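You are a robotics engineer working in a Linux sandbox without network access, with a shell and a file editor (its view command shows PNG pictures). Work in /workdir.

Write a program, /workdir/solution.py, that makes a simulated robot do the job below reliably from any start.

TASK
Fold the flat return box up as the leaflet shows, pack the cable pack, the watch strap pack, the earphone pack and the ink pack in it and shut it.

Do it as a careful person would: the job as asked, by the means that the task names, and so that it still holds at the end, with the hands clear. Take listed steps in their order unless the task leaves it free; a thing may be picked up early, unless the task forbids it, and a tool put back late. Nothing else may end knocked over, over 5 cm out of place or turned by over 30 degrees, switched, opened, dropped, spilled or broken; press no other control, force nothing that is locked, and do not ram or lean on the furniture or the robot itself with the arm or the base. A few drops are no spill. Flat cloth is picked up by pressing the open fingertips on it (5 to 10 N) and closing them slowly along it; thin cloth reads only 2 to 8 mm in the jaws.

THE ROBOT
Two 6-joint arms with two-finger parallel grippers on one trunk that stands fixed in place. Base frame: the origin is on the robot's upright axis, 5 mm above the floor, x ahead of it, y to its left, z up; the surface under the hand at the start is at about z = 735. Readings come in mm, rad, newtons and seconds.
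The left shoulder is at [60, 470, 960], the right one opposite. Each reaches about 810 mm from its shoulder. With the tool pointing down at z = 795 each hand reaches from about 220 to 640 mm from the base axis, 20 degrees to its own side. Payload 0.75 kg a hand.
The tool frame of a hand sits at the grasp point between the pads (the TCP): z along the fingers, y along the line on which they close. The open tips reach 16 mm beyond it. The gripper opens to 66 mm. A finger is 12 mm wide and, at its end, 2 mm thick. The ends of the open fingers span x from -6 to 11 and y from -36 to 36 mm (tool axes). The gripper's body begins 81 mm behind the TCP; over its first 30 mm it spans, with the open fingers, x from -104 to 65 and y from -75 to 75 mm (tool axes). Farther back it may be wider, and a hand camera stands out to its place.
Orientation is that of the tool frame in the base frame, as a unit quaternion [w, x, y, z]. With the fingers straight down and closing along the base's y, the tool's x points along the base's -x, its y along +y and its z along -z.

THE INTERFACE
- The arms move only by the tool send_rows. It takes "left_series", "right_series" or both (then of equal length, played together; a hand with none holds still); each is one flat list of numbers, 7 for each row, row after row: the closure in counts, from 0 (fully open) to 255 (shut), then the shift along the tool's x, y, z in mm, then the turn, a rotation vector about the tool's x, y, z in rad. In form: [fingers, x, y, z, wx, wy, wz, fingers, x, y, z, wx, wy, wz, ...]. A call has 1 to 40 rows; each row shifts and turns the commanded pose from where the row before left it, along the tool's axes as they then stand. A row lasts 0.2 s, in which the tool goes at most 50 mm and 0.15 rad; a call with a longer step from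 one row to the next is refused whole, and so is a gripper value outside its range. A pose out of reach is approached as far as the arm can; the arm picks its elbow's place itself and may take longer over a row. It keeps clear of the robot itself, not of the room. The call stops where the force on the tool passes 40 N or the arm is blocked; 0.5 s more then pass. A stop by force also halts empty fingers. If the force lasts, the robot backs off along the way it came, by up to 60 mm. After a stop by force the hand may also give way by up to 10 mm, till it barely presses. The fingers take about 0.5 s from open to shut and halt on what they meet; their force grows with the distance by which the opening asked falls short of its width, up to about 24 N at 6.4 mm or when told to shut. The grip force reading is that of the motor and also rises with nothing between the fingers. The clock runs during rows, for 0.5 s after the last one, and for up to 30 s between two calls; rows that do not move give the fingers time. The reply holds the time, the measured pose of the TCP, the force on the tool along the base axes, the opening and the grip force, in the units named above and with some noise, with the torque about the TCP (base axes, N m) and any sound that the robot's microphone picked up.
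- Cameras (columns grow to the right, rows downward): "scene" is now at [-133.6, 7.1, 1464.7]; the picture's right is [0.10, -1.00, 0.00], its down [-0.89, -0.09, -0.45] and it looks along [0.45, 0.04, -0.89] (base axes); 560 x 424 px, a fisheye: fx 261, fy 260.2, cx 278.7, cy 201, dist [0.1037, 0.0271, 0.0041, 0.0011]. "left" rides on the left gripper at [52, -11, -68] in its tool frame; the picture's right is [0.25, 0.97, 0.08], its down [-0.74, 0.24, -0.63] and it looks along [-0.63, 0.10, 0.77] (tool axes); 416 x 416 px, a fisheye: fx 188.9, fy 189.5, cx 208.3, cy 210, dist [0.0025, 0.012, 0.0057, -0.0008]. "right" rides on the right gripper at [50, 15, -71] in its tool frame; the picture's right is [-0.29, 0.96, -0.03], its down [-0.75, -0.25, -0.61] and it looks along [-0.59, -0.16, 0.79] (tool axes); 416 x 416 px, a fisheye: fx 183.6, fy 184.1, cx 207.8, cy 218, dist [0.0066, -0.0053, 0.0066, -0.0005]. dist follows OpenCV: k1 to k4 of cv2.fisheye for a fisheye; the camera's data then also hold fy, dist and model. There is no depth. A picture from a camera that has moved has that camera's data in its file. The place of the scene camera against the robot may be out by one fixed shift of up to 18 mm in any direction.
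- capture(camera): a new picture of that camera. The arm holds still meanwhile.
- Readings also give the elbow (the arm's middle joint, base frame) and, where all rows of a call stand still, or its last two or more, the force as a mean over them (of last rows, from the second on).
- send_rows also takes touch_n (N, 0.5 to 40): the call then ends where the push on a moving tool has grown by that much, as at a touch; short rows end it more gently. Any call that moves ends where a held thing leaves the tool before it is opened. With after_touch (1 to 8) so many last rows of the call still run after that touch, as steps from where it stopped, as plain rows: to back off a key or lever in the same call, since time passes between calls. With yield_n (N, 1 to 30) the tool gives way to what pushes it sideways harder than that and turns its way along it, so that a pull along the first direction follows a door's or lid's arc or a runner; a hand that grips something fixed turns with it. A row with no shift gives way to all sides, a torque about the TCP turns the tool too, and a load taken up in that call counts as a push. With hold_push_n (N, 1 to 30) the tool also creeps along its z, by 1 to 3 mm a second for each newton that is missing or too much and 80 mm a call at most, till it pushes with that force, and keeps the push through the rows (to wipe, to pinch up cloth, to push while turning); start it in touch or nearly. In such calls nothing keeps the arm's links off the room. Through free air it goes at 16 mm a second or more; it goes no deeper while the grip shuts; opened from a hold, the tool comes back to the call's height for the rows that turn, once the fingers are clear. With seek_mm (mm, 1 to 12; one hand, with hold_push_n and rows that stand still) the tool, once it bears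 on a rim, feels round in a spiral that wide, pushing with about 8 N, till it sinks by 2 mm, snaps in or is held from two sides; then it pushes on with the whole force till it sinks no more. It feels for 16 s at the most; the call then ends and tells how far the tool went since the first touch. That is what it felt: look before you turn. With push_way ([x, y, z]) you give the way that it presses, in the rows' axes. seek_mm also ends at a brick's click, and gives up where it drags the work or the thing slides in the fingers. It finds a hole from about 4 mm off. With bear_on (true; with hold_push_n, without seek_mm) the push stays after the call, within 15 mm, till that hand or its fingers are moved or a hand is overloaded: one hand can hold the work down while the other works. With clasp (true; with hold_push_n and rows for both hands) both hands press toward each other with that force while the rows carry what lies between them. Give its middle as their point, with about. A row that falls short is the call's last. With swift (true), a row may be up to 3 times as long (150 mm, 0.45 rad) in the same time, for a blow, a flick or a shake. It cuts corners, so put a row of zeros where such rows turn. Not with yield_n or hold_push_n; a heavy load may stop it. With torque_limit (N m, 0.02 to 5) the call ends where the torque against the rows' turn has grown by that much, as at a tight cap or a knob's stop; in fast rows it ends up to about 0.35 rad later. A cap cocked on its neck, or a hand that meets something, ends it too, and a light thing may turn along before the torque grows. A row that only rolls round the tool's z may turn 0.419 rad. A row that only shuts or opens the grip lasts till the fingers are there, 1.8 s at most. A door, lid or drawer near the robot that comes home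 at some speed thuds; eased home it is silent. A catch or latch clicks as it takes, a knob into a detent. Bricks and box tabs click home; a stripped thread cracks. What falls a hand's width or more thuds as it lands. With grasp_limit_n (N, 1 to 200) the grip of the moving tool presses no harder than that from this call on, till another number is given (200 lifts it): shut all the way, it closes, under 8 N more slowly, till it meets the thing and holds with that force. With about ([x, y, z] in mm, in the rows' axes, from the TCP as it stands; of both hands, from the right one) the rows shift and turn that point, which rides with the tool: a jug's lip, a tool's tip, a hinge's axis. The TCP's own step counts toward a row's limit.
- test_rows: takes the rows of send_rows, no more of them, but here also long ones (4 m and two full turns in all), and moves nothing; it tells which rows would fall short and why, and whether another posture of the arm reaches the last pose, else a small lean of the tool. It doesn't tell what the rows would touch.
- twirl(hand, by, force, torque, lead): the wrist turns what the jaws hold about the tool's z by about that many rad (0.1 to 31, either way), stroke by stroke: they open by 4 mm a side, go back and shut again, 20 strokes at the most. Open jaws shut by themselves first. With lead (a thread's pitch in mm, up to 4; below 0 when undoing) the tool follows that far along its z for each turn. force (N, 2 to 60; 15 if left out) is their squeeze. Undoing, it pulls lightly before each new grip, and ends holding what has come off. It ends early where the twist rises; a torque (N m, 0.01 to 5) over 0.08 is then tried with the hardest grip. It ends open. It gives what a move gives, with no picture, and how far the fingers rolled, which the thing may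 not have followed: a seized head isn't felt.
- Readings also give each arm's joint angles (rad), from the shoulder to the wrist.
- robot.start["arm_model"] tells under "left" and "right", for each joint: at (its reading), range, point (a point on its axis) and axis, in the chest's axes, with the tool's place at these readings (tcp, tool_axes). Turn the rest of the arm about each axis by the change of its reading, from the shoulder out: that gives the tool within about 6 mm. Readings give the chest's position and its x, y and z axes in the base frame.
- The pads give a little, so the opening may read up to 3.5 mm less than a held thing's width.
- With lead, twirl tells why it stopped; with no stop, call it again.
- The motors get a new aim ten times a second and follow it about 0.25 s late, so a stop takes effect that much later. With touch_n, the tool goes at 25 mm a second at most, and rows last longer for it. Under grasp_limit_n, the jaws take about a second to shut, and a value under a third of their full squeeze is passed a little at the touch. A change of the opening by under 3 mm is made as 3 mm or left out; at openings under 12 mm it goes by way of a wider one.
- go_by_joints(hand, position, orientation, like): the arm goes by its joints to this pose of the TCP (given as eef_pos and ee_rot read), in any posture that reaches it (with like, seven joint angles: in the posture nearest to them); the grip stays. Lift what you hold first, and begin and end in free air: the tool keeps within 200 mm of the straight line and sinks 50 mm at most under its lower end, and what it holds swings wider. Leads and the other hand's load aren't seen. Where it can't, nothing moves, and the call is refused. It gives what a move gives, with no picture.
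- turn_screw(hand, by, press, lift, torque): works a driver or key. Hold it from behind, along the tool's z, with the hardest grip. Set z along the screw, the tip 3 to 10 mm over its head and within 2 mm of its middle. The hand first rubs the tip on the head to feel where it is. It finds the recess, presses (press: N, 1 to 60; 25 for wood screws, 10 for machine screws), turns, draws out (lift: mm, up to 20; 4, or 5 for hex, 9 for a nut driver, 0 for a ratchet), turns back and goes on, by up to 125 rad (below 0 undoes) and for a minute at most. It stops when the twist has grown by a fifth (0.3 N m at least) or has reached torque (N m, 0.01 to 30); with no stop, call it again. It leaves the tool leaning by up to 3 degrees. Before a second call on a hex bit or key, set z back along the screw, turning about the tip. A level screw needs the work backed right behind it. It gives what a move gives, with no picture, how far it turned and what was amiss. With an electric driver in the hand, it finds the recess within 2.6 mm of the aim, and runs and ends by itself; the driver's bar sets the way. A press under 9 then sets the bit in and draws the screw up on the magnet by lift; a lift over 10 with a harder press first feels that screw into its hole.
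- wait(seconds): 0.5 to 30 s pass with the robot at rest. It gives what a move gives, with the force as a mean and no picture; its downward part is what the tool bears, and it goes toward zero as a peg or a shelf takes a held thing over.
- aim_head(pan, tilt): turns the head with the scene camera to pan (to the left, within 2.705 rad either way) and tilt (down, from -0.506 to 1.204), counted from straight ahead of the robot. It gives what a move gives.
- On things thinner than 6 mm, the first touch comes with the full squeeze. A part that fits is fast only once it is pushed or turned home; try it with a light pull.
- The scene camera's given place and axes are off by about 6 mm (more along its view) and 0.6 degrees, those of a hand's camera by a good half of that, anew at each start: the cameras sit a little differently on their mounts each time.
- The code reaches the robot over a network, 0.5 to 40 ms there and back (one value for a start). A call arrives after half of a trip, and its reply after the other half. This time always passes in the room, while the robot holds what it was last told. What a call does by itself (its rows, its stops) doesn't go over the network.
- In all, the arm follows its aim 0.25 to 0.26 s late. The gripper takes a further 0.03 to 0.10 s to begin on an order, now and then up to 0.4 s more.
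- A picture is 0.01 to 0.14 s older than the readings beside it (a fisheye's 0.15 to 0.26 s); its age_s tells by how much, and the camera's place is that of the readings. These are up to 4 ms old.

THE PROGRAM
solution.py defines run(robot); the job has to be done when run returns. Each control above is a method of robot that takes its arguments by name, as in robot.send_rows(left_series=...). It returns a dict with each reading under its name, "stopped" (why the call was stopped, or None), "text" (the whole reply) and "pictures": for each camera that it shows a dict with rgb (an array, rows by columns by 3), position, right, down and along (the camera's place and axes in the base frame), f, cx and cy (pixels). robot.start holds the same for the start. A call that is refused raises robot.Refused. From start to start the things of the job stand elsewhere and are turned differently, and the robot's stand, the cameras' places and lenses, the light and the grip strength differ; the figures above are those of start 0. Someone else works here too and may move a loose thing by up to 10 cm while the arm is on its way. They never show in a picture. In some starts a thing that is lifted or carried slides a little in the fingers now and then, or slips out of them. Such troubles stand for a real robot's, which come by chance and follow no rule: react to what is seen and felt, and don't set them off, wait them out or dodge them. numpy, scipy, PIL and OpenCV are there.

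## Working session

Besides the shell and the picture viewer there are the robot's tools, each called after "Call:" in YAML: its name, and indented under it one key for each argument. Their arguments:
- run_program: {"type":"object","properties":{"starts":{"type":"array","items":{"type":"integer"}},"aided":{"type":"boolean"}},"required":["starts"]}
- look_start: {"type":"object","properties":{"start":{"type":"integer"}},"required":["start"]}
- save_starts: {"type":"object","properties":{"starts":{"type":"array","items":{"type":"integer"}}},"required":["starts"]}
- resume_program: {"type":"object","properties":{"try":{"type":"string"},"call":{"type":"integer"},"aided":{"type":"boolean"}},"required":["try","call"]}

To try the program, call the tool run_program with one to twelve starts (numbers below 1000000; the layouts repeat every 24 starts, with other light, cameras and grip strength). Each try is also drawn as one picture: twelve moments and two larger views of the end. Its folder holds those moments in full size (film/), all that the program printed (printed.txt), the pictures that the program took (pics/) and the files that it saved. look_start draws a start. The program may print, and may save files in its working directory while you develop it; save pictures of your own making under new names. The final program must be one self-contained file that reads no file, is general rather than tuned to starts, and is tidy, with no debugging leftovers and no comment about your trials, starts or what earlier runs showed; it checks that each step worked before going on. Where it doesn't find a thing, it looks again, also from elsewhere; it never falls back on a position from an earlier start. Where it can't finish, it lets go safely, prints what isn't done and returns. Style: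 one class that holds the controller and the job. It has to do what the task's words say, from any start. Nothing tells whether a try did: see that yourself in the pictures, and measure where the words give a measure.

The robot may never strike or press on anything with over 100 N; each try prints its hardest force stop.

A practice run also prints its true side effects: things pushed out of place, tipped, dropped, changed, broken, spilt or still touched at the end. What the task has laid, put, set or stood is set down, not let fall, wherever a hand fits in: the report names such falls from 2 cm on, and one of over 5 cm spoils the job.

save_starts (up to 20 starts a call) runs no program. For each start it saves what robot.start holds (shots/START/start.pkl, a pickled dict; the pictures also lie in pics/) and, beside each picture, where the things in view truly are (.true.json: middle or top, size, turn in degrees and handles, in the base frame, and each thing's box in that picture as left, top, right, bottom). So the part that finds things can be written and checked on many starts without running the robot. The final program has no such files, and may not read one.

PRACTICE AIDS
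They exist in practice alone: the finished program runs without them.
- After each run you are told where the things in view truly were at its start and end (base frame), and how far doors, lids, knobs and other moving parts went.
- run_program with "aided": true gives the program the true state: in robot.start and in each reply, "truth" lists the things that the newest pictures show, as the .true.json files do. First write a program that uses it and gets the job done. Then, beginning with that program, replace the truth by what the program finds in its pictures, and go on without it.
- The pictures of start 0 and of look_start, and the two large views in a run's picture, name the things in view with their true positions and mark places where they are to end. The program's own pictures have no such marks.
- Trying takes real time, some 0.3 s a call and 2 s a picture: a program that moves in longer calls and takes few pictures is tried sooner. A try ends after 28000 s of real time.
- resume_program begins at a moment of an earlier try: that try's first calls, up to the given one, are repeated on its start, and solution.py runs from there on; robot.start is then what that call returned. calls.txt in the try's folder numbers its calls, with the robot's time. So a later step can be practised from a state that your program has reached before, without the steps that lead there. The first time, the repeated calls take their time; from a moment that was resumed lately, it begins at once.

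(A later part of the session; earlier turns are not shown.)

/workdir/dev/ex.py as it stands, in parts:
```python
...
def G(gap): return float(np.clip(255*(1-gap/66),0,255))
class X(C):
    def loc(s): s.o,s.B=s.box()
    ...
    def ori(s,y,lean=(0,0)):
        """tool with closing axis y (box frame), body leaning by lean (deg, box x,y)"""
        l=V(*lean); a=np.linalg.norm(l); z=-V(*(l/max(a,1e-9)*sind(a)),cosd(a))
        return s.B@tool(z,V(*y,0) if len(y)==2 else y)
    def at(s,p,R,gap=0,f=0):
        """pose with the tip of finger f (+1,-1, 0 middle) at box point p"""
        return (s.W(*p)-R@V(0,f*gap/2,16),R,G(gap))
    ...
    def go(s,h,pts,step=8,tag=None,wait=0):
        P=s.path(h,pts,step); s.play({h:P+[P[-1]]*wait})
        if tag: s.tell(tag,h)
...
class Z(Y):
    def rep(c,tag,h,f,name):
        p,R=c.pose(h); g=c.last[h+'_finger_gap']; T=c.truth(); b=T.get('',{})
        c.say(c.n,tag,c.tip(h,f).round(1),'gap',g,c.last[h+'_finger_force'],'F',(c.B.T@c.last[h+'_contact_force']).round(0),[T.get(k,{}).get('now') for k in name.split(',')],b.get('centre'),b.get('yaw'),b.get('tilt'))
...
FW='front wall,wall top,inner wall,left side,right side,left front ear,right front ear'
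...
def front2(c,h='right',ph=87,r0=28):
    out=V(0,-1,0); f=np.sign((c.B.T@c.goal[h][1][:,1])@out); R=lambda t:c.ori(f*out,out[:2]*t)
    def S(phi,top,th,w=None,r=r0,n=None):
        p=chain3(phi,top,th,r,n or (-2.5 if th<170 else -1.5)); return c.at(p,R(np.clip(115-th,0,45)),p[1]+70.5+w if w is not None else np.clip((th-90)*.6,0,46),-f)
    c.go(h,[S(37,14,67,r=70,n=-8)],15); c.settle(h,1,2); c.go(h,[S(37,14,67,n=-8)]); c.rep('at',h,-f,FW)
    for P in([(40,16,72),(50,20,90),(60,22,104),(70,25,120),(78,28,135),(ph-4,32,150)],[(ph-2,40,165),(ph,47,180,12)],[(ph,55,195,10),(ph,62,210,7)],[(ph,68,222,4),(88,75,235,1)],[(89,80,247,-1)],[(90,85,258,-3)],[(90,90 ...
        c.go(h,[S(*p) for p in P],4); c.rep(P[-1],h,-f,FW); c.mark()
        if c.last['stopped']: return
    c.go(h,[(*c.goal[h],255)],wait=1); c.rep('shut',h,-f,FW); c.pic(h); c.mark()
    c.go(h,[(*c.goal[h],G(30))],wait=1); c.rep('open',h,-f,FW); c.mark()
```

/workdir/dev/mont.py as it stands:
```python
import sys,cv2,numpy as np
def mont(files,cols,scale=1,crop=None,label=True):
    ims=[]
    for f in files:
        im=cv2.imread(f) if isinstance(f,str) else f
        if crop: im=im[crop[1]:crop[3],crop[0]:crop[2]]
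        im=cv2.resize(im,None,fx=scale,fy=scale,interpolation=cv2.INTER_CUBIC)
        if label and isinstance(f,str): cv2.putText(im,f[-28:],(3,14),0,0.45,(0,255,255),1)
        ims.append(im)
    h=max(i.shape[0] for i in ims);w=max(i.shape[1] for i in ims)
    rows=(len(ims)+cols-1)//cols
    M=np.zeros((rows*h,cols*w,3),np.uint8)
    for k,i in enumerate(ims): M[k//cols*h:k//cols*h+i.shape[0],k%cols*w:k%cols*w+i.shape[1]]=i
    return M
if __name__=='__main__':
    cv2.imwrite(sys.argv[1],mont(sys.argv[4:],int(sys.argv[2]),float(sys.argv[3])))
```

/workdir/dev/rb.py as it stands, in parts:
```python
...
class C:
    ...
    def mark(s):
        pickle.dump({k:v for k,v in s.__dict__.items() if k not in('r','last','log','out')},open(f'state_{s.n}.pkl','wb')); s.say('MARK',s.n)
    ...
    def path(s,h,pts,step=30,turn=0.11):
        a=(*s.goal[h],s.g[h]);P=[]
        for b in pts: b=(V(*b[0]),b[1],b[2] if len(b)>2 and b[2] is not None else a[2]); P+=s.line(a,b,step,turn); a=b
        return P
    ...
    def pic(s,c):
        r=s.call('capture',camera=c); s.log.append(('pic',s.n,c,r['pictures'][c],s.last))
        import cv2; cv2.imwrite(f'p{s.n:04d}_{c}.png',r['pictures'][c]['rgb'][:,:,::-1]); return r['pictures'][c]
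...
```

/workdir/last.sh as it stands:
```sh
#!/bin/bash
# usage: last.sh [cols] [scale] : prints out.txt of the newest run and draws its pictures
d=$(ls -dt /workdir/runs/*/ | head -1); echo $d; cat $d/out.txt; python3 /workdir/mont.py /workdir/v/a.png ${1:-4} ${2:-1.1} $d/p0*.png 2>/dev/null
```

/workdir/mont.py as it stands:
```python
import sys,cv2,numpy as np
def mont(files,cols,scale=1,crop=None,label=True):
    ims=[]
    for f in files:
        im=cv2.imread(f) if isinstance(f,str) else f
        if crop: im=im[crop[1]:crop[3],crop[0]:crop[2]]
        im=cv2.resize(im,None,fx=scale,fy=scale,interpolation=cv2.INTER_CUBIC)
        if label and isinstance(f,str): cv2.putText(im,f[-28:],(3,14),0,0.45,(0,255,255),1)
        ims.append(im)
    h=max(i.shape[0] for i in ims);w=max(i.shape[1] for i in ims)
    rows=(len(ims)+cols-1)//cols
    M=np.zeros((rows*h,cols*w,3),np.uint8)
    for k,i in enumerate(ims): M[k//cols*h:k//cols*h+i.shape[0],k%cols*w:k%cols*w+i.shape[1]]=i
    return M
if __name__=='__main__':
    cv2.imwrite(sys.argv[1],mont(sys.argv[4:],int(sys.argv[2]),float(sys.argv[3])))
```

```bash
cd /workdir && ./last.sh 4 1 | grep -v ' 90 err' | sed 's/\.0\b//g; s/None/-/g' | tr -s ' '
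```

```text
/workdir/runs/055_start4/
crimp [[70, 0, 63], [84, 8, 58], [98, 17, 52], [112, 25, 45], [126, 34, 38], [140, 33, 31], [154, 28, 25]]
73 press [-39.6 19.4 2. ] gap 66.1 0.1 F [ 0. -1. 18.] [72.5] [423, -327, 736] -1 0
74 94 [-42. 19.4 2. ] gap 52.6 0 F [-5. -1. 22.] [91.9] [421, -327, 736] -1 0
75 124 [-42.5 19.3 2.5] gap 35.3 0 F [-3. 1. 23.] [131.5] [421, -327, 736] -1 0
76 154 [-46.7 18.9 5.1] gap 24.9 7.2 F [-1. 2. 22.] [142.5] [421, -327, 736] -1 0
78 back [-44.1 19.6 3.7] gap 60.5 0.1 F [ 2. 1. -2.] [87.6] [423, -327, 736] -1 0
crimp [[70, 0, 63], [84, 8, 58], [98, 17, 52], [112, 25, 45], [126, 34, 38], [140, 33, 31], [154, 28, 25]]
83 press [39.1 20.6 1.8] gap 65 0.1 F [ 2. 2. 17.] [74] [423, -327, 736] -1 0
84 94 [39.2 20.4 2.1] gap 50.7 0.1 F [ 7. 4. 13.] [95.4] [423, -327, 736] -1 0
85 124 [39.7 20.4 2.8] gap 35.3 0.1 F [ 5. 4. 10.] [131.9] [423, -327, 736] -1 0
86 154 [43.1 19. 4.8] gap 24.6 6.1 F [-1. -1. 24.] [144.8] [423, -328, 736] -1 0
88 back [40.3 20.4 3.8] gap 60.8 0.1 F [-3. -1. 1.] [89.1] [419, -328, 736] -1 0
91 grip err [ 0.2 -0.1 1.4] F [-0.5, 0.6, 3] gap 1.7 box [420, -328, 736] -1 0 lbe=-10 ls=87 rbe=-15 rfe=-15 rs=90
92 carry err [ 1.5 -0.8 3.6] F [5, 1.4, -2.3] gap 1.7 box [368, -311, 738] 10 1 lbe=-10 ls=87 rbe=-15 rfe=-15 rs=89
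MARK 95
fly unreachable left 8.023416965678202 [ 1.19 0.83 0.44 -0.01 1.12 -1.53]
100 hold err [ 0.4 -0.2 0.4] F [-3.4, 8.1, 12.4] gap 0 box [368, -311, 736] 10 0 lbe=-10 ls=87 rbe=-15 rfe=-15 rs=89
106 grip err [-0.2 0.9 -0.5] F [-0.1, -0.1, 2] gap 1.7 box [368, -311, 736] 10 0 lbe=-10 lfe=1 ls=86
108 end err [ 1. -0.4 -0.3] F [0.6, -1.5, -2.2] gap 1.7 box [369, -311, 736] 10 0 lbe=-10 lfe=152 ls=86
112 up err [0.7 1.6 2.4] F [-0.1, -1, -3.1] gap 29.7 box [369, -311, 736] 10 0 lbe=-10 lfe=89 ls=86 rbe=-15
118 grip err [-2.3 -1.5 -3.2] F [-1.6, -1.9, 0.6] gap 2 box [369, -311, 736] 10 0 lbe=-10 rfe=1 rs=86
120 end err [-0.4 -0.5 -1.2] F [-3.3, -1.9, -0.7] gap 1.7 box [369, -311, 738] 10 0 bw=-2 lbe=-10 l=2 rbe=-15 rfe=152 rs=85
124 up err [-0.7 1.3 0.3] F [-0.2, -0.1, -2.6] gap 30 box [369, -311, 736] 10 0 bw=-1 lbe=-10 l=1 rbe=-15 rfe=89 rs=86
MARK 126
130 in [ 1.5 -163.9 -0.7] gap 56 0.7 F [ 4. -1. -4.] [0.2, -0, 0, -, -, 88.7, 88.9] [369, -311, 736] 10 0
131 press [ 1.6 -164.2 -0.9] gap 56 0.4 F [ 4. -4. 7.] [0.1, 0, 0, -, -, 88.7, 88.9] [369, -311, 736] 10 0
132 close [ 1.5 -163.8 -0.9] gap 54.9 18.3 F [ 0. -8. 27.] [0.1, 0.2, -0.1, -, -, 88.7, 88.9] [369, -311, 736] 10 0
133 24 [ 1.6 -160.4 18.2] gap 53.8 14.3 F [-4. -8. 30.] [0, 11.8, 12.5, -, -, 88.7, 88.9] [369, -311, 736] 10 0
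134 36 [ 1.7 -155.7 26.8] gap 52.6 11.1 F [-2. -8. 28.] [0.1, 14.3, 23, -, -, 88.7, 88.9] [369, -311, 736] 10 0
135 40 [ 1.7 -153.7 29.4] gap 52.1 8.6 F [ -0. -10. 27.] [0, 14.3, 27.2, -, -, 88.7, 88.9] [369, -311, 736] 10 0
136 open [ 2.6 -168.1 12. ] gap 58.5 0 F [ 3. -1. -1.] [0.1, 1, 9.4, -, -, 88.7, 88.9] [369, -311, 736] 10 0
141 under [ 0.5 -148.6 3.3] gap 21.6 0.3 F [ 2. -1. -3.] [1.4, 1.5, 10.1, -, -, 88.7, 88.8] [369, -311, 738] 10 1
142 deep [ -1.6 -108.9 25.2] gap 21.6 0.2 F [ 3. -2. -3.] [2.1, 1.5, 10.1, -, -, 88.7, 88.8] [369, -310, 749] 10 8
MARK 142
143 shut [ -1.4 -104.2 25.3] gap 2.5 33.1 F [-3. 4. 3.] [19.2, 2.8, 8.8, -, -, 88.7, 88.8] [369, -311, 742] 10 5
144 50 [ -1.4 -95.6 28.7] gap 2.2 33.2 F [ 2. -2. -1.] [46.3, 2.7, 7.9, -, -, 88.7, 88.8] [369, -311, 736] 10 0
MARK 144
145 40 [ -0.6 -89.3 29. ] gap 9 15.1 F [ 2. 5. -0.] [53.9, 15.9, 14.9, -, -, 88.6, 88.8] [369, -311, 736] 10 0
146 70 [ 0.6 -89.4 29.6] gap 12.6 14.4 F [-6. 3. 5.] [54, 45.5, 14.6, -, -, 88.6, 88.8] [370, -311, 736] 10 0
MARK 147
149 out [ -0.4 -100.3 101.4] gap 20.2 0 F [-0. 1. -3.] [25.9, 23.4, 10, -, -, 88.6, 88.8] [371, -311, 736] 11 0
MARK 149
154 at [ 0.7 -126.2 56.3] gap 0 26.4 F [ 1. -1. 2.] [23.9, 23.2, 10, -, -, 88.6, 88.8] [371, -311, 736] 11 0
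155 (83, 32, 150) [ 3.5 -47.7 69.7] gap 35.8 0.1 F [ 0. -1. 2.] [23.4, 23.1, 9.9, -, -, 88.6, 88.7] [371, -311, 736] 11 0
MARK 155
156 (87, 47, 180, 12) [ 1.9 -35.8 53.4] gap 45.4 0.1 F [-1. -1. 2.] [23.4, 23.1, 9.9, -, 85.8, 88.6, 88.7] [371, -311, 736] 11 0
MARK 156
157 (87, 62, 210, 7) [ 3.2 -39.5 39.3] gap 36.4 0.2 F [ 1. -0. 1.] [23.4, 23.1, 9.9, -, 85.8, 88.6, 88.7] [371, -311, 736] 11 0
MARK 157
158 (88, 75, 235, 1) [ 3.2 -45.2 28.1] gap 24.4 0.1 F [ 1. -0. 1.] [23.4, 23.1, 9.9, -, 85.8, 88.6, 88.7] [371, -311, 736] 11 0
MARK 158
159 (89, 80, 247, -1) [ 1.6 -48.4 23.8] gap 18.5 0 F [0. 0. 2.] [23.4, 23.1, 9.9, -, 85.8, 88.6, 88.7] [371, -311, 736] 11 0
MARK 159
160 (90, 85, 258, -3) [ 3.5 -53. 21.8] gap 12.6 0 F [1. 0. 1.] [23.4, 23.1, 9.9, -, 85.8, 88.6, 88.7] [371, -311, 736] 11 0
MARK 160
161 (90, 90, 270, -4) [ 2.6 -58.2 20. ] gap 5 0.1 F [ 2. -0. 2.] [23.4, 23.1, 9.9, -, 85.8, 88.6, 88.7] [371, -311, 736] 11 0
MARK 161
162 shut [ 3. -61.3 20. ] gap 0 26.1 F [2. 1. 2.] [23.4, 23.1, 9.9, -, 85.8, 88.6, 88.7] [371, -311, 736] 11 0
MARK 163
164 open [ 2.9 -46.3 19.5] gap 30 0 F [-0. -0. 1.] [23.4, 23.1, 9.9, -, 85.8, 88.6, 88.7] [371, -311, 736] 11 0
MARK 164
```

```bash
cd /workdir && sed -i 's/S(37,14,67,r=70,n=-8)\],15)/S(37,14,67,r=80,n=-8),S(22,18,52,r=62,n=-8)],15)/; s/c.go(h,\[S(37,14,67,n=-8)\])/c.go(h,[S(22,18,52,n=-8)])/; s/for P in(\[(40,16,72)/for P in([(25,18,58),(40,16,76)/' dev/ex.py
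cat > last.sh <<'EOF'
#!/bin/bash
d=$(ls -dt /workdir/runs/*/ | head -1); echo $d; sed 's/\.0\b//g; s/None/-/g; s/\([0-9]\)\.\([] ]\)/\1\2/g; s/,//g' $d/out.txt | tr -s ' '; python3 /workdir/mont.py /workdir/v/a.png ${1:-4} ${2:-1.1} $d/p0*.png 2>/dev/null
EOF
cat > solution.py <<'EOF'
import sys; sys.path.insert(0,'/workdir/dev')
from ex import *
def run(robot):
    c=Z(robot,state=('055_start4',149)); h='right'; c.pic('scene'); c.loc()
    front2(c)
EOF
```

```text
(no output)
```

Call:
resume_program:
  try: "055_start4"
  call: 149
  aided: true

```text
start 4: the program ran to its end; ended at 317 s after 15 calls; force stops 0; side effects: flat box inner is still touched; flat box lid is still touched; picture: runs/056_start4/film.png
truly, at the start (base frame, mm): flat return box middle [315.0, -120.0, 736.0], turned -89.0 degrees; cable pack middle [302.0, 94.0, 747.0], turned -144.0 degrees; flat return box inside top [317.0, -120.0, 737.0], turned -89.0 degrees; watch strap pack middle [304.0, 173.0, 747.0], turned -143.0 degrees; earphone pack middle [401.0, 96.0, 748.0], turned 105.0 degrees; ink pack middle [413.0, 186.0, 748.0], turned 105.0 degrees; flat return box back wall middle [407.0, -119.0, 736.0], turned to -0.0 degrees (shut 90.0, open 0.0); flat return box right side middle [317.0, -229.0, 736.0], turned to 0.0 degrees (shut 90.0, open 0.0); flat return box front wall middle [223.0, -121.0, 736.0], turned to -0.0 degrees (shut 90.0, open 0.0); flat return box left side middle [314.0, -11.0, 736.0], turned to 0.0 degrees (shut 90.0, open 0.0); flat return box wall top middle [198.0, -122.0, 736.0], turned to -0.0 degrees (shut 90.0, open 0.0); flat return box right back ear middle [408.0, -227.0, 736.0], turned to 0.0 degrees (shut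 90.0, open 0.0); flat return box right front ear middle [223.0, -230.0, 736.0], turned to -0.0 degrees (shut 90.0, open 0.0); flat return box left back ear middle [405.0, -10.0, 736.0], turned to 0.0 degrees (shut 90.0, open 0.0); flat return box inner wall middle [172.0, -122.0, 736.0], turned to 0.0 degrees (shut 90.0, open 0.0); flat return box left front ear middle [219.0, -12.0, 736.0], turned to -0.0 degrees (shut 90.0, open 0.0)
truly, at the end (base frame, mm): flat return box middle [371.0, -311.0, 736.0], turned 11.0 degrees; cable pack middle [302.0, 94.0, 747.0], turned -144.0 degrees; flat return box inside top [371.0, -309.0, 737.0], turned 11.0 degrees; watch strap pack middle [304.0, 173.0, 747.0], turned -143.0 degrees; earphone pack middle [401.0, 96.0, 748.0], turned 105.0 degrees; ink pack middle [413.0, 186.0, 748.0], turned 105.0 degrees; flat return box wall top middle [383.0, -377.0, 781.0], turned to 95.9 degrees (shut 90.0, open 0.0); flat return box inner wall middle [381.0, -362.0, 762.0], turned to 52.6 degrees (shut 90.0, open 0.0); flat return box front wall middle [384.0, -380.0, 759.0], turned to 88.3 degrees (shut 90.0, open 0.0); flat return box lid middle [338.0, -136.0, 736.0], turned to 0.0 degrees (shut 90.0, open 0.0); flat return box right front ear middle [440.0, -365.0, 758.0], turned to 89.5 degrees (shut 90.0, open 0.0); flat return box back wall middle [354.0, -221.0, 736.0], turned to -0.0 degrees (shut 90.0, open 0.0); flat return box left lid wing middle [240.0, -152.0, 736.0], turned to 0.3 degrees (shut 90.0, open 0.0); flat return box left back ear middle [265.0, -239.0, 758.0], turned to -10.5 degrees (shut 90.0, open 0.0); flat return box right side middle [456.0, -295.0, 759.0], turned to 90.2 degrees (shut 90.0,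 open 0.0); flat return box left side middle [286.0, -327.0, 759.0], turned to 90.1 degrees (shut 90.0, open 0.0)
truly, parts that move: flat return box back wall turns from 90 (shut) to 0 (open) degrees: -0 at the start, -2 to 4.4 on the way, -0 at the end; flat return box right side turns from 90 (shut) to 0 (open) degrees: 0 at the start, 0 to 150 on the way, 90.2 at the end; flat return box front wall turns from 90 (shut) to 0 (open) degrees: -0 at the start, -0 to 90.6 on the way, 88.3 at the end; flat return box left side turns from 90 (shut) to 0 (open) degrees: 0 at the start, 0 to 147 on the way, 90.1 at the end; flat return box wall top turns from 90 (shut) to 0 (open) degrees: -0 at the start, -0 to 98.5 on the way, 95.9 at the end; flat return box right back ear turns from 90 (shut) to 0 (open) degrees: 0 at the start, -34.9 to 0 on the way, -15 at the end; flat return box right front ear turns from 90 (shut) to 0 (open) degrees: -0 at the start, -34.3 to 152.1 on the way, 89.5 at the end; flat return box left back ear turns from 90 (shut) to 0 (open) degrees: 0 at the start, -25.9 to 0 on the way, -10.5 at the end
```

```bash
cd /workdir && ./last.sh 4 1 | grep -v MARK
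```

```text
/workdir/runs/056_start4/
154 at [ 0.3 -139.8 39.2] gap 0 25.3 F [ 1 -0 1] [25.9 23.4 10 - - 88.6 88.8] [371 -311 736] 11 0
155 (83 32 150) [ 3.7 -52.6 71.8] gap 35.6 0 F [ 1 -1 3] [84.4 36.8 15.5 - - 88.9 88.9] [371 -311 736] 11 0
156 (87 47 180 12) [ 3.8 -38 57.2] gap 44.8 0.1 F [ 1 -0 6] [90.6 54 22.3 - 86 92.7 93] [371 -311 736] 11 0
157 (87 62 210 7) [ 3.7 -39 41.1] gap 37 0.1 F [0 1 6] [87 84.3 23 - 88.2 90.6 90.7] [371 -311 736] 11 0
158 (88 75 235 1) [ 4.3 -46.2 32.5] gap 24.4 1.1 F [-2 1 11] [90.6 98.5 31.2 - 90.2 91.7 91] [371 -311 736] 11 0
159 (89 80 247 -1) [ 4.9 -50.8 28.4] gap 19.6 2.9 F [-1 -1 10] [90.5 97.5 51.6 - 90.2 91 90.7] [371 -311 736] 11 0
160 (90 85 258 -3) [ 5 -55.6 27.1] gap 15.7 28.9 F [-3 -2 17] [88.6 96.4 62.4 - 90.2 89.5 89.5] [371 -311 736] 11 0
161 (90 90 270 -4) [ 5 -55.5 27.1] gap 15.7 29.5 F [-3 -0 20] [88.6 96.4 62.4 - 90.2 89.5 89.5] [371 -311 736] 11 0
162 shut [ 5 -55.6 27.1] gap 15.7 29.9 F [-3 -1 18] [88.6 96.4 62.4 - 90.2 89.5 89.5] [371 -311 736] 11 0
164 open [ 4 -46.9 21.9] gap 30 0.9 F [1 1 3] [88.3 95.9 52.6 - 90.2 89.5 89.5] [371 -311 736] 11 0
```

```bash
cd /workdir && cat > solution.py <<'EOF'
import sys; sys.path.insert(0,'/workdir/dev')
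from ex import *
def run(robot):
    c=Z(robot,state=('056_start4',159)); h='right'; c.pic(h); c.loc()
    out=V(0,-1,0); f=np.sign((c.B.T@c.goal[h][1][:,1])@out); R=lambda t:c.ori(f*out,out[:2]*t)
    S=lambda z,g,y=-65.7:(*c.at((0,y,z),R(0))[:2],G(g))
    for z,g,y in((28,11,-63),(29,0,-65.7),(24,0,-65.7),(19,0,-65.7),(22,14,-65.7),(22,30,-65.7)):
        c.go(h,[S(z,g,y)],3,wait=1); c.rep((z,g),h,0,FW); c.mark()
    c.pic(h)
EOF
```

```text
(no output)
```

Call:
resume_program:
  try: "056_start4"
  call: 159
  aided: true

```text
start 4: the program ran to its end; ended at 320 s after 8 calls; force stops 0; side effects: flat box inner is still touched; flat box lid is still touched; picture: runs/057_start4/film.png
truly, at the start (base frame, mm): flat return box middle [315.0, -120.0, 736.0], turned -89.0 degrees; cable pack middle [302.0, 94.0, 747.0], turned -144.0 degrees; flat return box inside top [317.0, -120.0, 737.0], turned -89.0 degrees; watch strap pack middle [304.0, 173.0, 747.0], turned -143.0 degrees; earphone pack middle [401.0, 96.0, 748.0], turned 105.0 degrees; ink pack middle [413.0, 186.0, 748.0], turned 105.0 degrees; flat return box back wall middle [407.0, -119.0, 736.0], turned to -0.0 degrees (shut 90.0, open 0.0); flat return box right side middle [317.0, -229.0, 736.0], turned to 0.0 degrees (shut 90.0, open 0.0); flat return box front wall middle [223.0, -121.0, 736.0], turned to -0.0 degrees (shut 90.0, open 0.0); flat return box left side middle [314.0, -11.0, 736.0], turned to 0.0 degrees (shut 90.0, open 0.0); flat return box wall top middle [198.0, -122.0, 736.0], turned to -0.0 degrees (shut 90.0, open 0.0); flat return box right back ear middle [408.0, -227.0, 736.0], turned to 0.0 degrees (shut 90.0, open 0.0); flat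 return box right front ear middle [223.0, -230.0, 736.0], turned to -0.0 degrees (shut 90.0, open 0.0); flat return box left back ear middle [405.0, -10.0, 736.0], turned to 0.0 degrees (shut 90.0, open 0.0); flat return box inner wall middle [172.0, -122.0, 736.0], turned to 0.0 degrees (shut 90.0, open 0.0); flat return box left front ear middle [219.0, -12.0, 736.0], turned to -0.0 degrees (shut 90.0, open 0.0)
truly, at the end (base frame, mm): flat return box middle [370.0, -312.0, 736.0], turned 10.0 degrees; cable pack middle [302.0, 94.0, 747.0], turned -144.0 degrees; flat return box inside top [370.0, -310.0, 737.0], turned 10.0 degrees; watch strap pack middle [304.0, 173.0, 747.0], turned -143.0 degrees; earphone pack middle [401.0, 96.0, 748.0], turned 105.0 degrees; ink pack middle [413.0, 186.0, 748.0], turned 105.0 degrees; flat return box wall top middle [382.0, -378.0, 781.0], turned to 92.7 degrees (shut 90.0, open 0.0); flat return box inner wall middle [379.0, -361.0, 764.0], turned to 49.9 degrees (shut 90.0, open 0.0); flat return box front wall middle [383.0, -380.0, 759.0], turned to 87.9 degrees (shut 90.0, open 0.0); flat return box lid middle [338.0, -136.0, 736.0], turned to 0.0 degrees (shut 90.0, open 0.0); flat return box right front ear middle [439.0, -366.0, 758.0], turned to 89.5 degrees (shut 90.0, open 0.0); flat return box back wall middle [353.0, -221.0, 736.0], turned to -0.0 degrees (shut 90.0, open 0.0); flat return box left front ear middle [325.0, -387.0, 758.0], turned to 89.5 degrees (shut 90.0, open 0.0); flat return box left lid wing middle [240.0, -151.0, 736.0], turned to 0.3 degrees (shut 90.0, open 0.0); flat return box left back ear middle [264.0, -239.0, 758.0], turned to -10.5 degrees (shut 90.0, open 0.0); flat return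 box right side middle [455.0, -296.0, 759.0], turned to 90.1 degrees (shut 90.0, open 0.0)
truly, parts that move: flat return box back wall turns from 90 (shut) to 0 (open) degrees: -0 at the start, -0.3 to 2 on the way, -0 at the end; flat return box right side turns from 90 (shut) to 0 (open) degrees: 0 at the start, 0 to 90.2 on the way, 90.1 at the end; flat return box front wall turns from 90 (shut) to 0 (open) degrees: -0 at the start, -0 to 90.6 on the way, 87.9 at the end; flat return box left side turns from 90 (shut) to 0 (open) degrees: 0 at the start, 0 to 0 on the way, 0 at the end; flat return box wall top turns from 90 (shut) to 0 (open) degrees: -0 at the start, -0 to 98.5 on the way, 92.7 at the end; flat return box right back ear turns from 90 (shut) to 0 (open) degrees: 0 at the start, -15 to 0 on the way, -15 at the end; flat return box right front ear turns from 90 (shut) to 0 (open) degrees: -0 at the start, -0 to 93 on the way, 89.5 at the end; flat return box left back ear turns from 90 (shut) to 0 (open) degrees: 0 at the start, -10.5 to 0 on the way, -10.5 at the end
```

```bash
cd /workdir && ./last.sh 4 1 | grep -v MARK
```

```text
/workdir/runs/057_start4/
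161 (28 11) [ 4.2 -62.2 31.8] gap 15.1 31.5 F [ 5 1 -1] [88.6 96.3 62.5 - 90.1 89.5 89.5] [371 -311 738] 11 2
162 (29 0) [ 3.8 -62.2 33 ] gap 15.1 31.4 F [ 6 2 -2] [88.6 96.2 62.6 - 90.1 89.5 89.5] [370 -311 739] 10 2
163 (24 0) [ 3.6 -63.4 28.1] gap 15.4 31.1 F [2 0 5] [88.6 96.1 62.7 - 90.1 89.5 89.5] [370 -312 736] 10 0
164 (19 0) [ 3.7 -63.6 27.9] gap 15.4 31.2 F [-6 1 21] [88.6 96.1 62.7 - 90.1 89.5 89.5] [370 -312 736] 10 0
165 (22 14) [ 3.6 -63.6 27.8] gap 15.7 11.5 F [-2 1 7] [88.6 96.1 62.7 - 90.1 89.5 89.5] [370 -312 736] 10 0
166 (22 30) [ 3.7 -63 27.8] gap 30 0.6 F [1 1 2] [87.9 92.7 49.9 - 90.1 89.5 89.5] [370 -312 736] 10 0
```

```bash
cd /workdir && ls && ls dev && cat solution.py && cat last.sh && wc -l dev/*.py
```

```text
cal.pkl
cal4.pkl
dev
geo.py
last.sh
mont.py
mosaic.npy
pics
runs
shots
solution.py
start0
t1.py
t2.py
t3.py
t4.py
t5.py
t6.py
t7.py
t8.py
t9.py
truth.py
v
__pycache__
ex.py
flatfit.py
geo.py
kin.py
mont.py
plot.py
rb.py
rb0.py
import sys; sys.path.insert(0,'/workdir/dev')
from ex import *
def run(robot):
    c=Z(robot,state=('056_start4',159)); h='right'; c.pic(h); c.loc()
    out=V(0,-1,0); f=np.sign((c.B.T@c.goal[h][1][:,1])@out); R=lambda t:c.ori(f*out,out[:2]*t)
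    S=lambda z,g,y=-65.7:(*c.at((0,y,z),R(0))[:2],G(g))
    for z,g,y in((28,11,-63),(29,0,-65.7),(24,0,-65.7),(19,0,-65.7),(22,14,-65.7),(22,30,-65.7)):
        c.go(h,[S(z,g,y)],3,wait=1); c.rep((z,g),h,0,FW); c.mark()
    c.pic(h)
#!/bin/bash
d=$(ls -dt /workdir/runs/*/ | head -1); echo $d; sed 's/\.0\b//g; s/None/-/g; s/\([0-9]\)\.\([] ]\)/\1\2/g; s/,//g' $d/out.txt | tr -s ' '; python3 /workdir/mont.py /workdir/v/a.png ${1:-4} ${2:-1.1} $d/p0*.png 2>/dev/null
  263 dev/ex.py
   33 dev/flatfit.py
   11 dev/geo.py
   44 dev/kin.py
   16 dev/mont.py
   16 dev/plot.py
   89 dev/rb.py
   24 dev/rb0.py
  496 total
```

```bash
cd /workdir && cat dev/kin.py dev/rb.py
```

```text
import numpy as np
from scipy.spatial.transform import Rotation as Rot
np.set_printoptions(precision=2,suppress=True,linewidth=200)
USED=[0,1,3,4,5,6]
DOWN=np.diag([-1.,1,-1])
def V(*a): return np.array(a,float)
def unit(v): v=np.asarray(v,float); return v/np.linalg.norm(v)
def quatR(q): return Rot.from_quat([q[1],q[2],q[3],q[0]]).as_matrix()
def rotv(w):
    a=float(np.sqrt(w[0]**2+w[1]**2+w[2]**2))
    if a<1e-12: return np.eye(3)
    x,y,z=w[0]/a,w[1]/a,w[2]/a; K=np.array([[0,-z,y],[z,0,-x],[-y,x,0]])
    return np.eye(3)+np.sin(a)*K+(1-np.cos(a))*K@K
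def logR(R): return Rot.from_matrix(R).as_rotvec()
def Rx(a): return rotv([np.radians(a),0,0])
def Ry(a): return rotv([0,np.radians(a),0])
def Rz(a): return rotv([0,0,np.radians(a)])
class Arm:
    def __init__(s,start,h):
        m=start['arm_model'][h]; c=np.array(start['chest position']); A=np.array(start['chest axes']).T
        s.q0=np.array(m['at'])[USED]; s.range=np.array(m['range'])[USED]
        s.pt=np.array(m['point'])[USED]@A.T+c; s.ax=np.array([unit(a) for a in np.array(m['axis'])[USED]@A.T])
        s.p0=A@m['tcp']+c; u,_,v=np.linalg.svd(A@np.array(m['tool_axes']).T); s.R0=u@v
    def chain(s,q):
        R=np.eye(3);t=np.zeros(3);P=[];A=[]
        for i in range(6):
            P.append(R@s.pt[i]+t);A.append(R@s.ax[i])
            Ri=rotv(s.ax[i]*(q[i]-s.q0[i])); t=t+R@(s.pt[i]-Ri@s.pt[i]); R=R@Ri
        return R@s.p0+t,R@s.R0,np.array(P),np.array(A)
    def fk(s,q): return s.chain(q)[:2]
    def jac(s,q):
        p,R,P,A=s.chain(q); return p,R,np.r_[np.cross(A,p-P).T,A.T]
    def ik(s,p,R,q):
        q=np.array(q,float); W=V(1,1,1,200,200,200)
        for _ in range(60):
            pp,RR,J=s.jac(q); e=np.r_[p-pp,logR(R@RR.T)]*W
            if np.linalg.norm(e)<0.01: break
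            J=J*W[:,None]; d=np.linalg.solve(J.T@J+4*np.eye(6),J.T@e); d*=min(1,0.4/np.abs(d).max())
            q=np.clip(q+d,s.range[:,0],s.range[:,1])
        return q,np.linalg.norm(e)
def grav(a,q):
    p,R,Pt,A=a.chain(q)
    ms=[(1,0.8,Pt[1]*.3+Pt[2]*.7),(2,0.32,Pt[2]*.6+Pt[4]*.4),(3,0.41,Pt[2]*.15+Pt[4]*.85),(4,0.12,Pt[4]*.6+Pt[5]*.4),(5,0.6,p+R@V(-5,0,-100))]
    return np.array([sum(m*9.81e-3*(A[j,1]*(c-Pt[j])[0]-A[j,0]*(c-Pt[j])[1]) for k,m,c in ms if k>=j) for j in range(6)])
from kin import *
import pickle,time
H=('left','right')
def true_pose(a,q,c):
    p,R=a.fk(q+c[:6]); B=rotv([c[9],c[10],0]); return B@(p-a.pt[1])+a.pt[1]+c[6:9],B@R
class C:
    def __init__(s,robot,cal=None,state=None):
        s.r=robot; s.last=robot.start; s.log=[]; s.out=open('out.txt','w'); s.n=0
        if state:
            S=pickle.load(open(f'/workdir/runs/{state[0]}/state_{state[1]}.pkl','rb')); s.__dict__.update(S); return
        s.arm={h:Arm(robot.start,h) for h in H}; s.cal=cal or {h:np.zeros(17) for h in H}
        s.cmd={h:s.read(h) for h in H}; s.g={'left':0,'right':0}
        s.lead={h:np.zeros((2,6)) for h in H}
        s.qd={h:s.q(h) for h in H}; s.dir={h:np.zeros(6) for h in H}; s.goal={h:s.pose(h) for h in H}
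    def mark(s):
        pickle.dump({k:v for k,v in s.__dict__.items() if k not in('r','last','log','out')},open(f'state_{s.n}.pkl','wb')); s.say('MARK',s.n)
    def say(s,*a): print(*a,file=s.out,flush=True)
    def call(s,name,**k):
        r=getattr(s.r,name)(**k); s.n+=1
        if 'time_s' in r: s.last=r
        elif 'truth' in r: s.last=dict(s.last,truth=r['truth'])
        return r
    def read(s,h): return np.array(s.last[h+'_eef_pos']),quatR(s.last[h+'_ee_rot'])
    def q(s,h):
        q=np.array(s.last[h+'_joint angles'])[USED]; p,R=s.read(h); pp,RR,J=s.arm[h].jac(q); W=V(10,10,10,1000,1000,1000)
        J=J*W[:,None]; return q+np.linalg.solve(J.T@J+np.eye(6)*1500**2,J.T@(np.r_[p-pp,logR(R@RR.T)]*W))
    def pose(s,h): return true_pose(s.arm[h],s.q(h),s.cal[h])
    def ik(s,h,p,R,q):
        a=s.arm[h];c=s.cal[h];B=rotv([c[9],c[10],0]); q,e=a.ik(B.T@(p-a.pt[1]-c[6:9])+a.pt[1],B.T@R,q+c[:6]); return q-c[:6],e
    def rows(s,h,path):
        out=[]
        for p,R,g in path:
            q,e=s.ik(h,p,R,s.qd[h])
            if e>1: s.say('unreachable',h,p,round(e,1),q)
            s.dir[h]=np.clip(s.dir[h]+(q-s.qd[h])/0.001,-1,1); s.qd[h]=q; s.goal[h]=(p,R); s.g[h]=g
            u=(s.dir[h]+1)/2; G=grav(s.arm[h],q); s.qc=q+(s.lead[h][0]-V(2.5,2.8*G[1],9.5,5,3,3.5)/1000)*(1-u)+(s.lead[h][1]+V(2.5,9.5,9.5,5,3,3.5)/1000)*u
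            pc,Rc=s.arm[h].fk(s.qc); p0,R0=s.cmd[h]; out.append([g,*(R0.T@(pc-p0)),*logR(R0.T@Rc)]); s.cmd[h]=(pc,Rc)
        return out
    def play(s,paths,**k):
        n=max(len(p) for p in paths.values()); rows={h:s.rows(h,p+[p[-1]]*(n-len(p))) for h,p in paths.items()}
        K=[int(max(max(np.linalg.norm(R[i][1:4])/49,np.linalg.norm(R[i][4:])/.148) for R in rows.values()))+1 for i in range(n)]; n=sum(K)
        rows={h:[[r[0],*(rotv(V(*r[4:])*j/k).T@r[1:4]/k),*(V(*r[4:])/k)] for r,k in zip(R,K) for j in range(k)] for h,R in rows.items()}
        for i in range(0,n,40):
            s.call('send_rows',**{h+'_series':[float(x) for r in R[i:i+40] for x in r] for h,R in rows.items()},**k)
            for l in s.last['text'].split('\n'):
                if not l.startswith(('left','right','time','chest','head','stops so far')): s.say('   >>',l)
            if s.last['stopped']:
                for h in paths: s.cmd[h]=s.read(h); s.qd[h]=s.q(h); s.goal[h]=s.pose(h)
                break
        s.log.append(('move',s.n,dict(s.goal),dict(s.cmd),{h:s.pose(h) for h in H},s.last))
    def line(s,a,b,step=30,turn=0.11):
        (p0,R0,g0),(p,R,g)=a,b; w=logR(R0.T@R)
        n=int(max(1,np.ceil(np.linalg.norm(p-p0)/step),np.ceil(np.linalg.norm(w)/turn)))
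        return [(p0+(p-p0)*i/n,R0@rotv(w*i/n),g0+(g-g0)*i/n) for i in range(1,n+1)]
    def path(s,h,pts,step=30,turn=0.11):
        a=(*s.goal[h],s.g[h]);P=[]
        for b in pts: b=(V(*b[0]),b[1],b[2] if len(b)>2 and b[2] is not None else a[2]); P+=s.line(a,b,step,turn); a=b
        return P
    def move(s,h,p,R,g=None,step=30,wait=0,**k):
        P=s.path(h,[(p,R,g)],step); s.play({h:P+[P[-1]]*wait},**k)
    def err(s,h): return s.pose(h)[0]-s.goal[h][0]
    def settle(s,h,tol=0.7,n=4):
        for i in range(n):

            if np.linalg.norm(s.err(h))<tol: break
            e=s.qd[h]-s.q(h)
            for j in range(6):
                if abs(s.dir[h][j])>.9: k=int(s.dir[h][j]>0); s.lead[h][k,j]+=e[j]*.8; s.lead[h][1-k,j]+=e[j]*.5
                if abs(e[j])>.001: s.dir[h][j]=np.sign(e[j])
            s.move(h,*s.goal[h])
    def touch(s,h,step=1.,f=3,n=12):
        p,R=s.goal[h]; e0=s.err(h)[2]
        for i in range(n):
            p=p-V(0,0,step); s.move(h,p,R); s.tell('   touch z=%.1f'%s.pose(h)[0][2],h)
            if s.err(h)[2]-e0>f or s.last[h+'_contact_force'][2]>6: break
    def pic(s,c):
        r=s.call('capture',camera=c); s.log.append(('pic',s.n,c,r['pictures'][c],s.last))
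        import cv2; cv2.imwrite(f'p{s.n:04d}_{c}.png',r['pictures'][c]['rgb'][:,:,::-1]); return r['pictures'][c]
    def save(s): pickle.dump(s.log,open('log.pkl','wb'))
    def truth(s): return {t['name'].replace('flat return box','').strip():t for t in s.last.get('truth',[])}
    def box(s):
        T=s.truth(); b=T['']; a=b['yaw']
        if 'right side' in T and 'left side' in T: d=V(*T['right side']['pivot'])-T['left side']['pivot']; a=np.degrees(np.arctan2(d[1],d[0]))
        return V(*b['centre'])-V(0,0,1.5),Rz(a)
    def tell(s,tag,h):
        T=s.truth(); b=T.get('',{})
        s.say(s.n,tag,'err',s.err(h).round(1),'F',s.last[h+'_contact_force'],'gap',s.last[h+'_finger_gap'],'box',b.get('centre'),b.get('yaw'),b.get('tilt'),' '.join(''.join(w[0] for w in k.split())+'=%.0f'%t['now'] for k,t in sorted(T.items()) if abs(t.get('now',0))>.5))
def tool(z,y):
    z=unit(z); y=unit(V(*y)-z*(z@V(*y))); return np.c_[np.cross(y,z),y,z]
```

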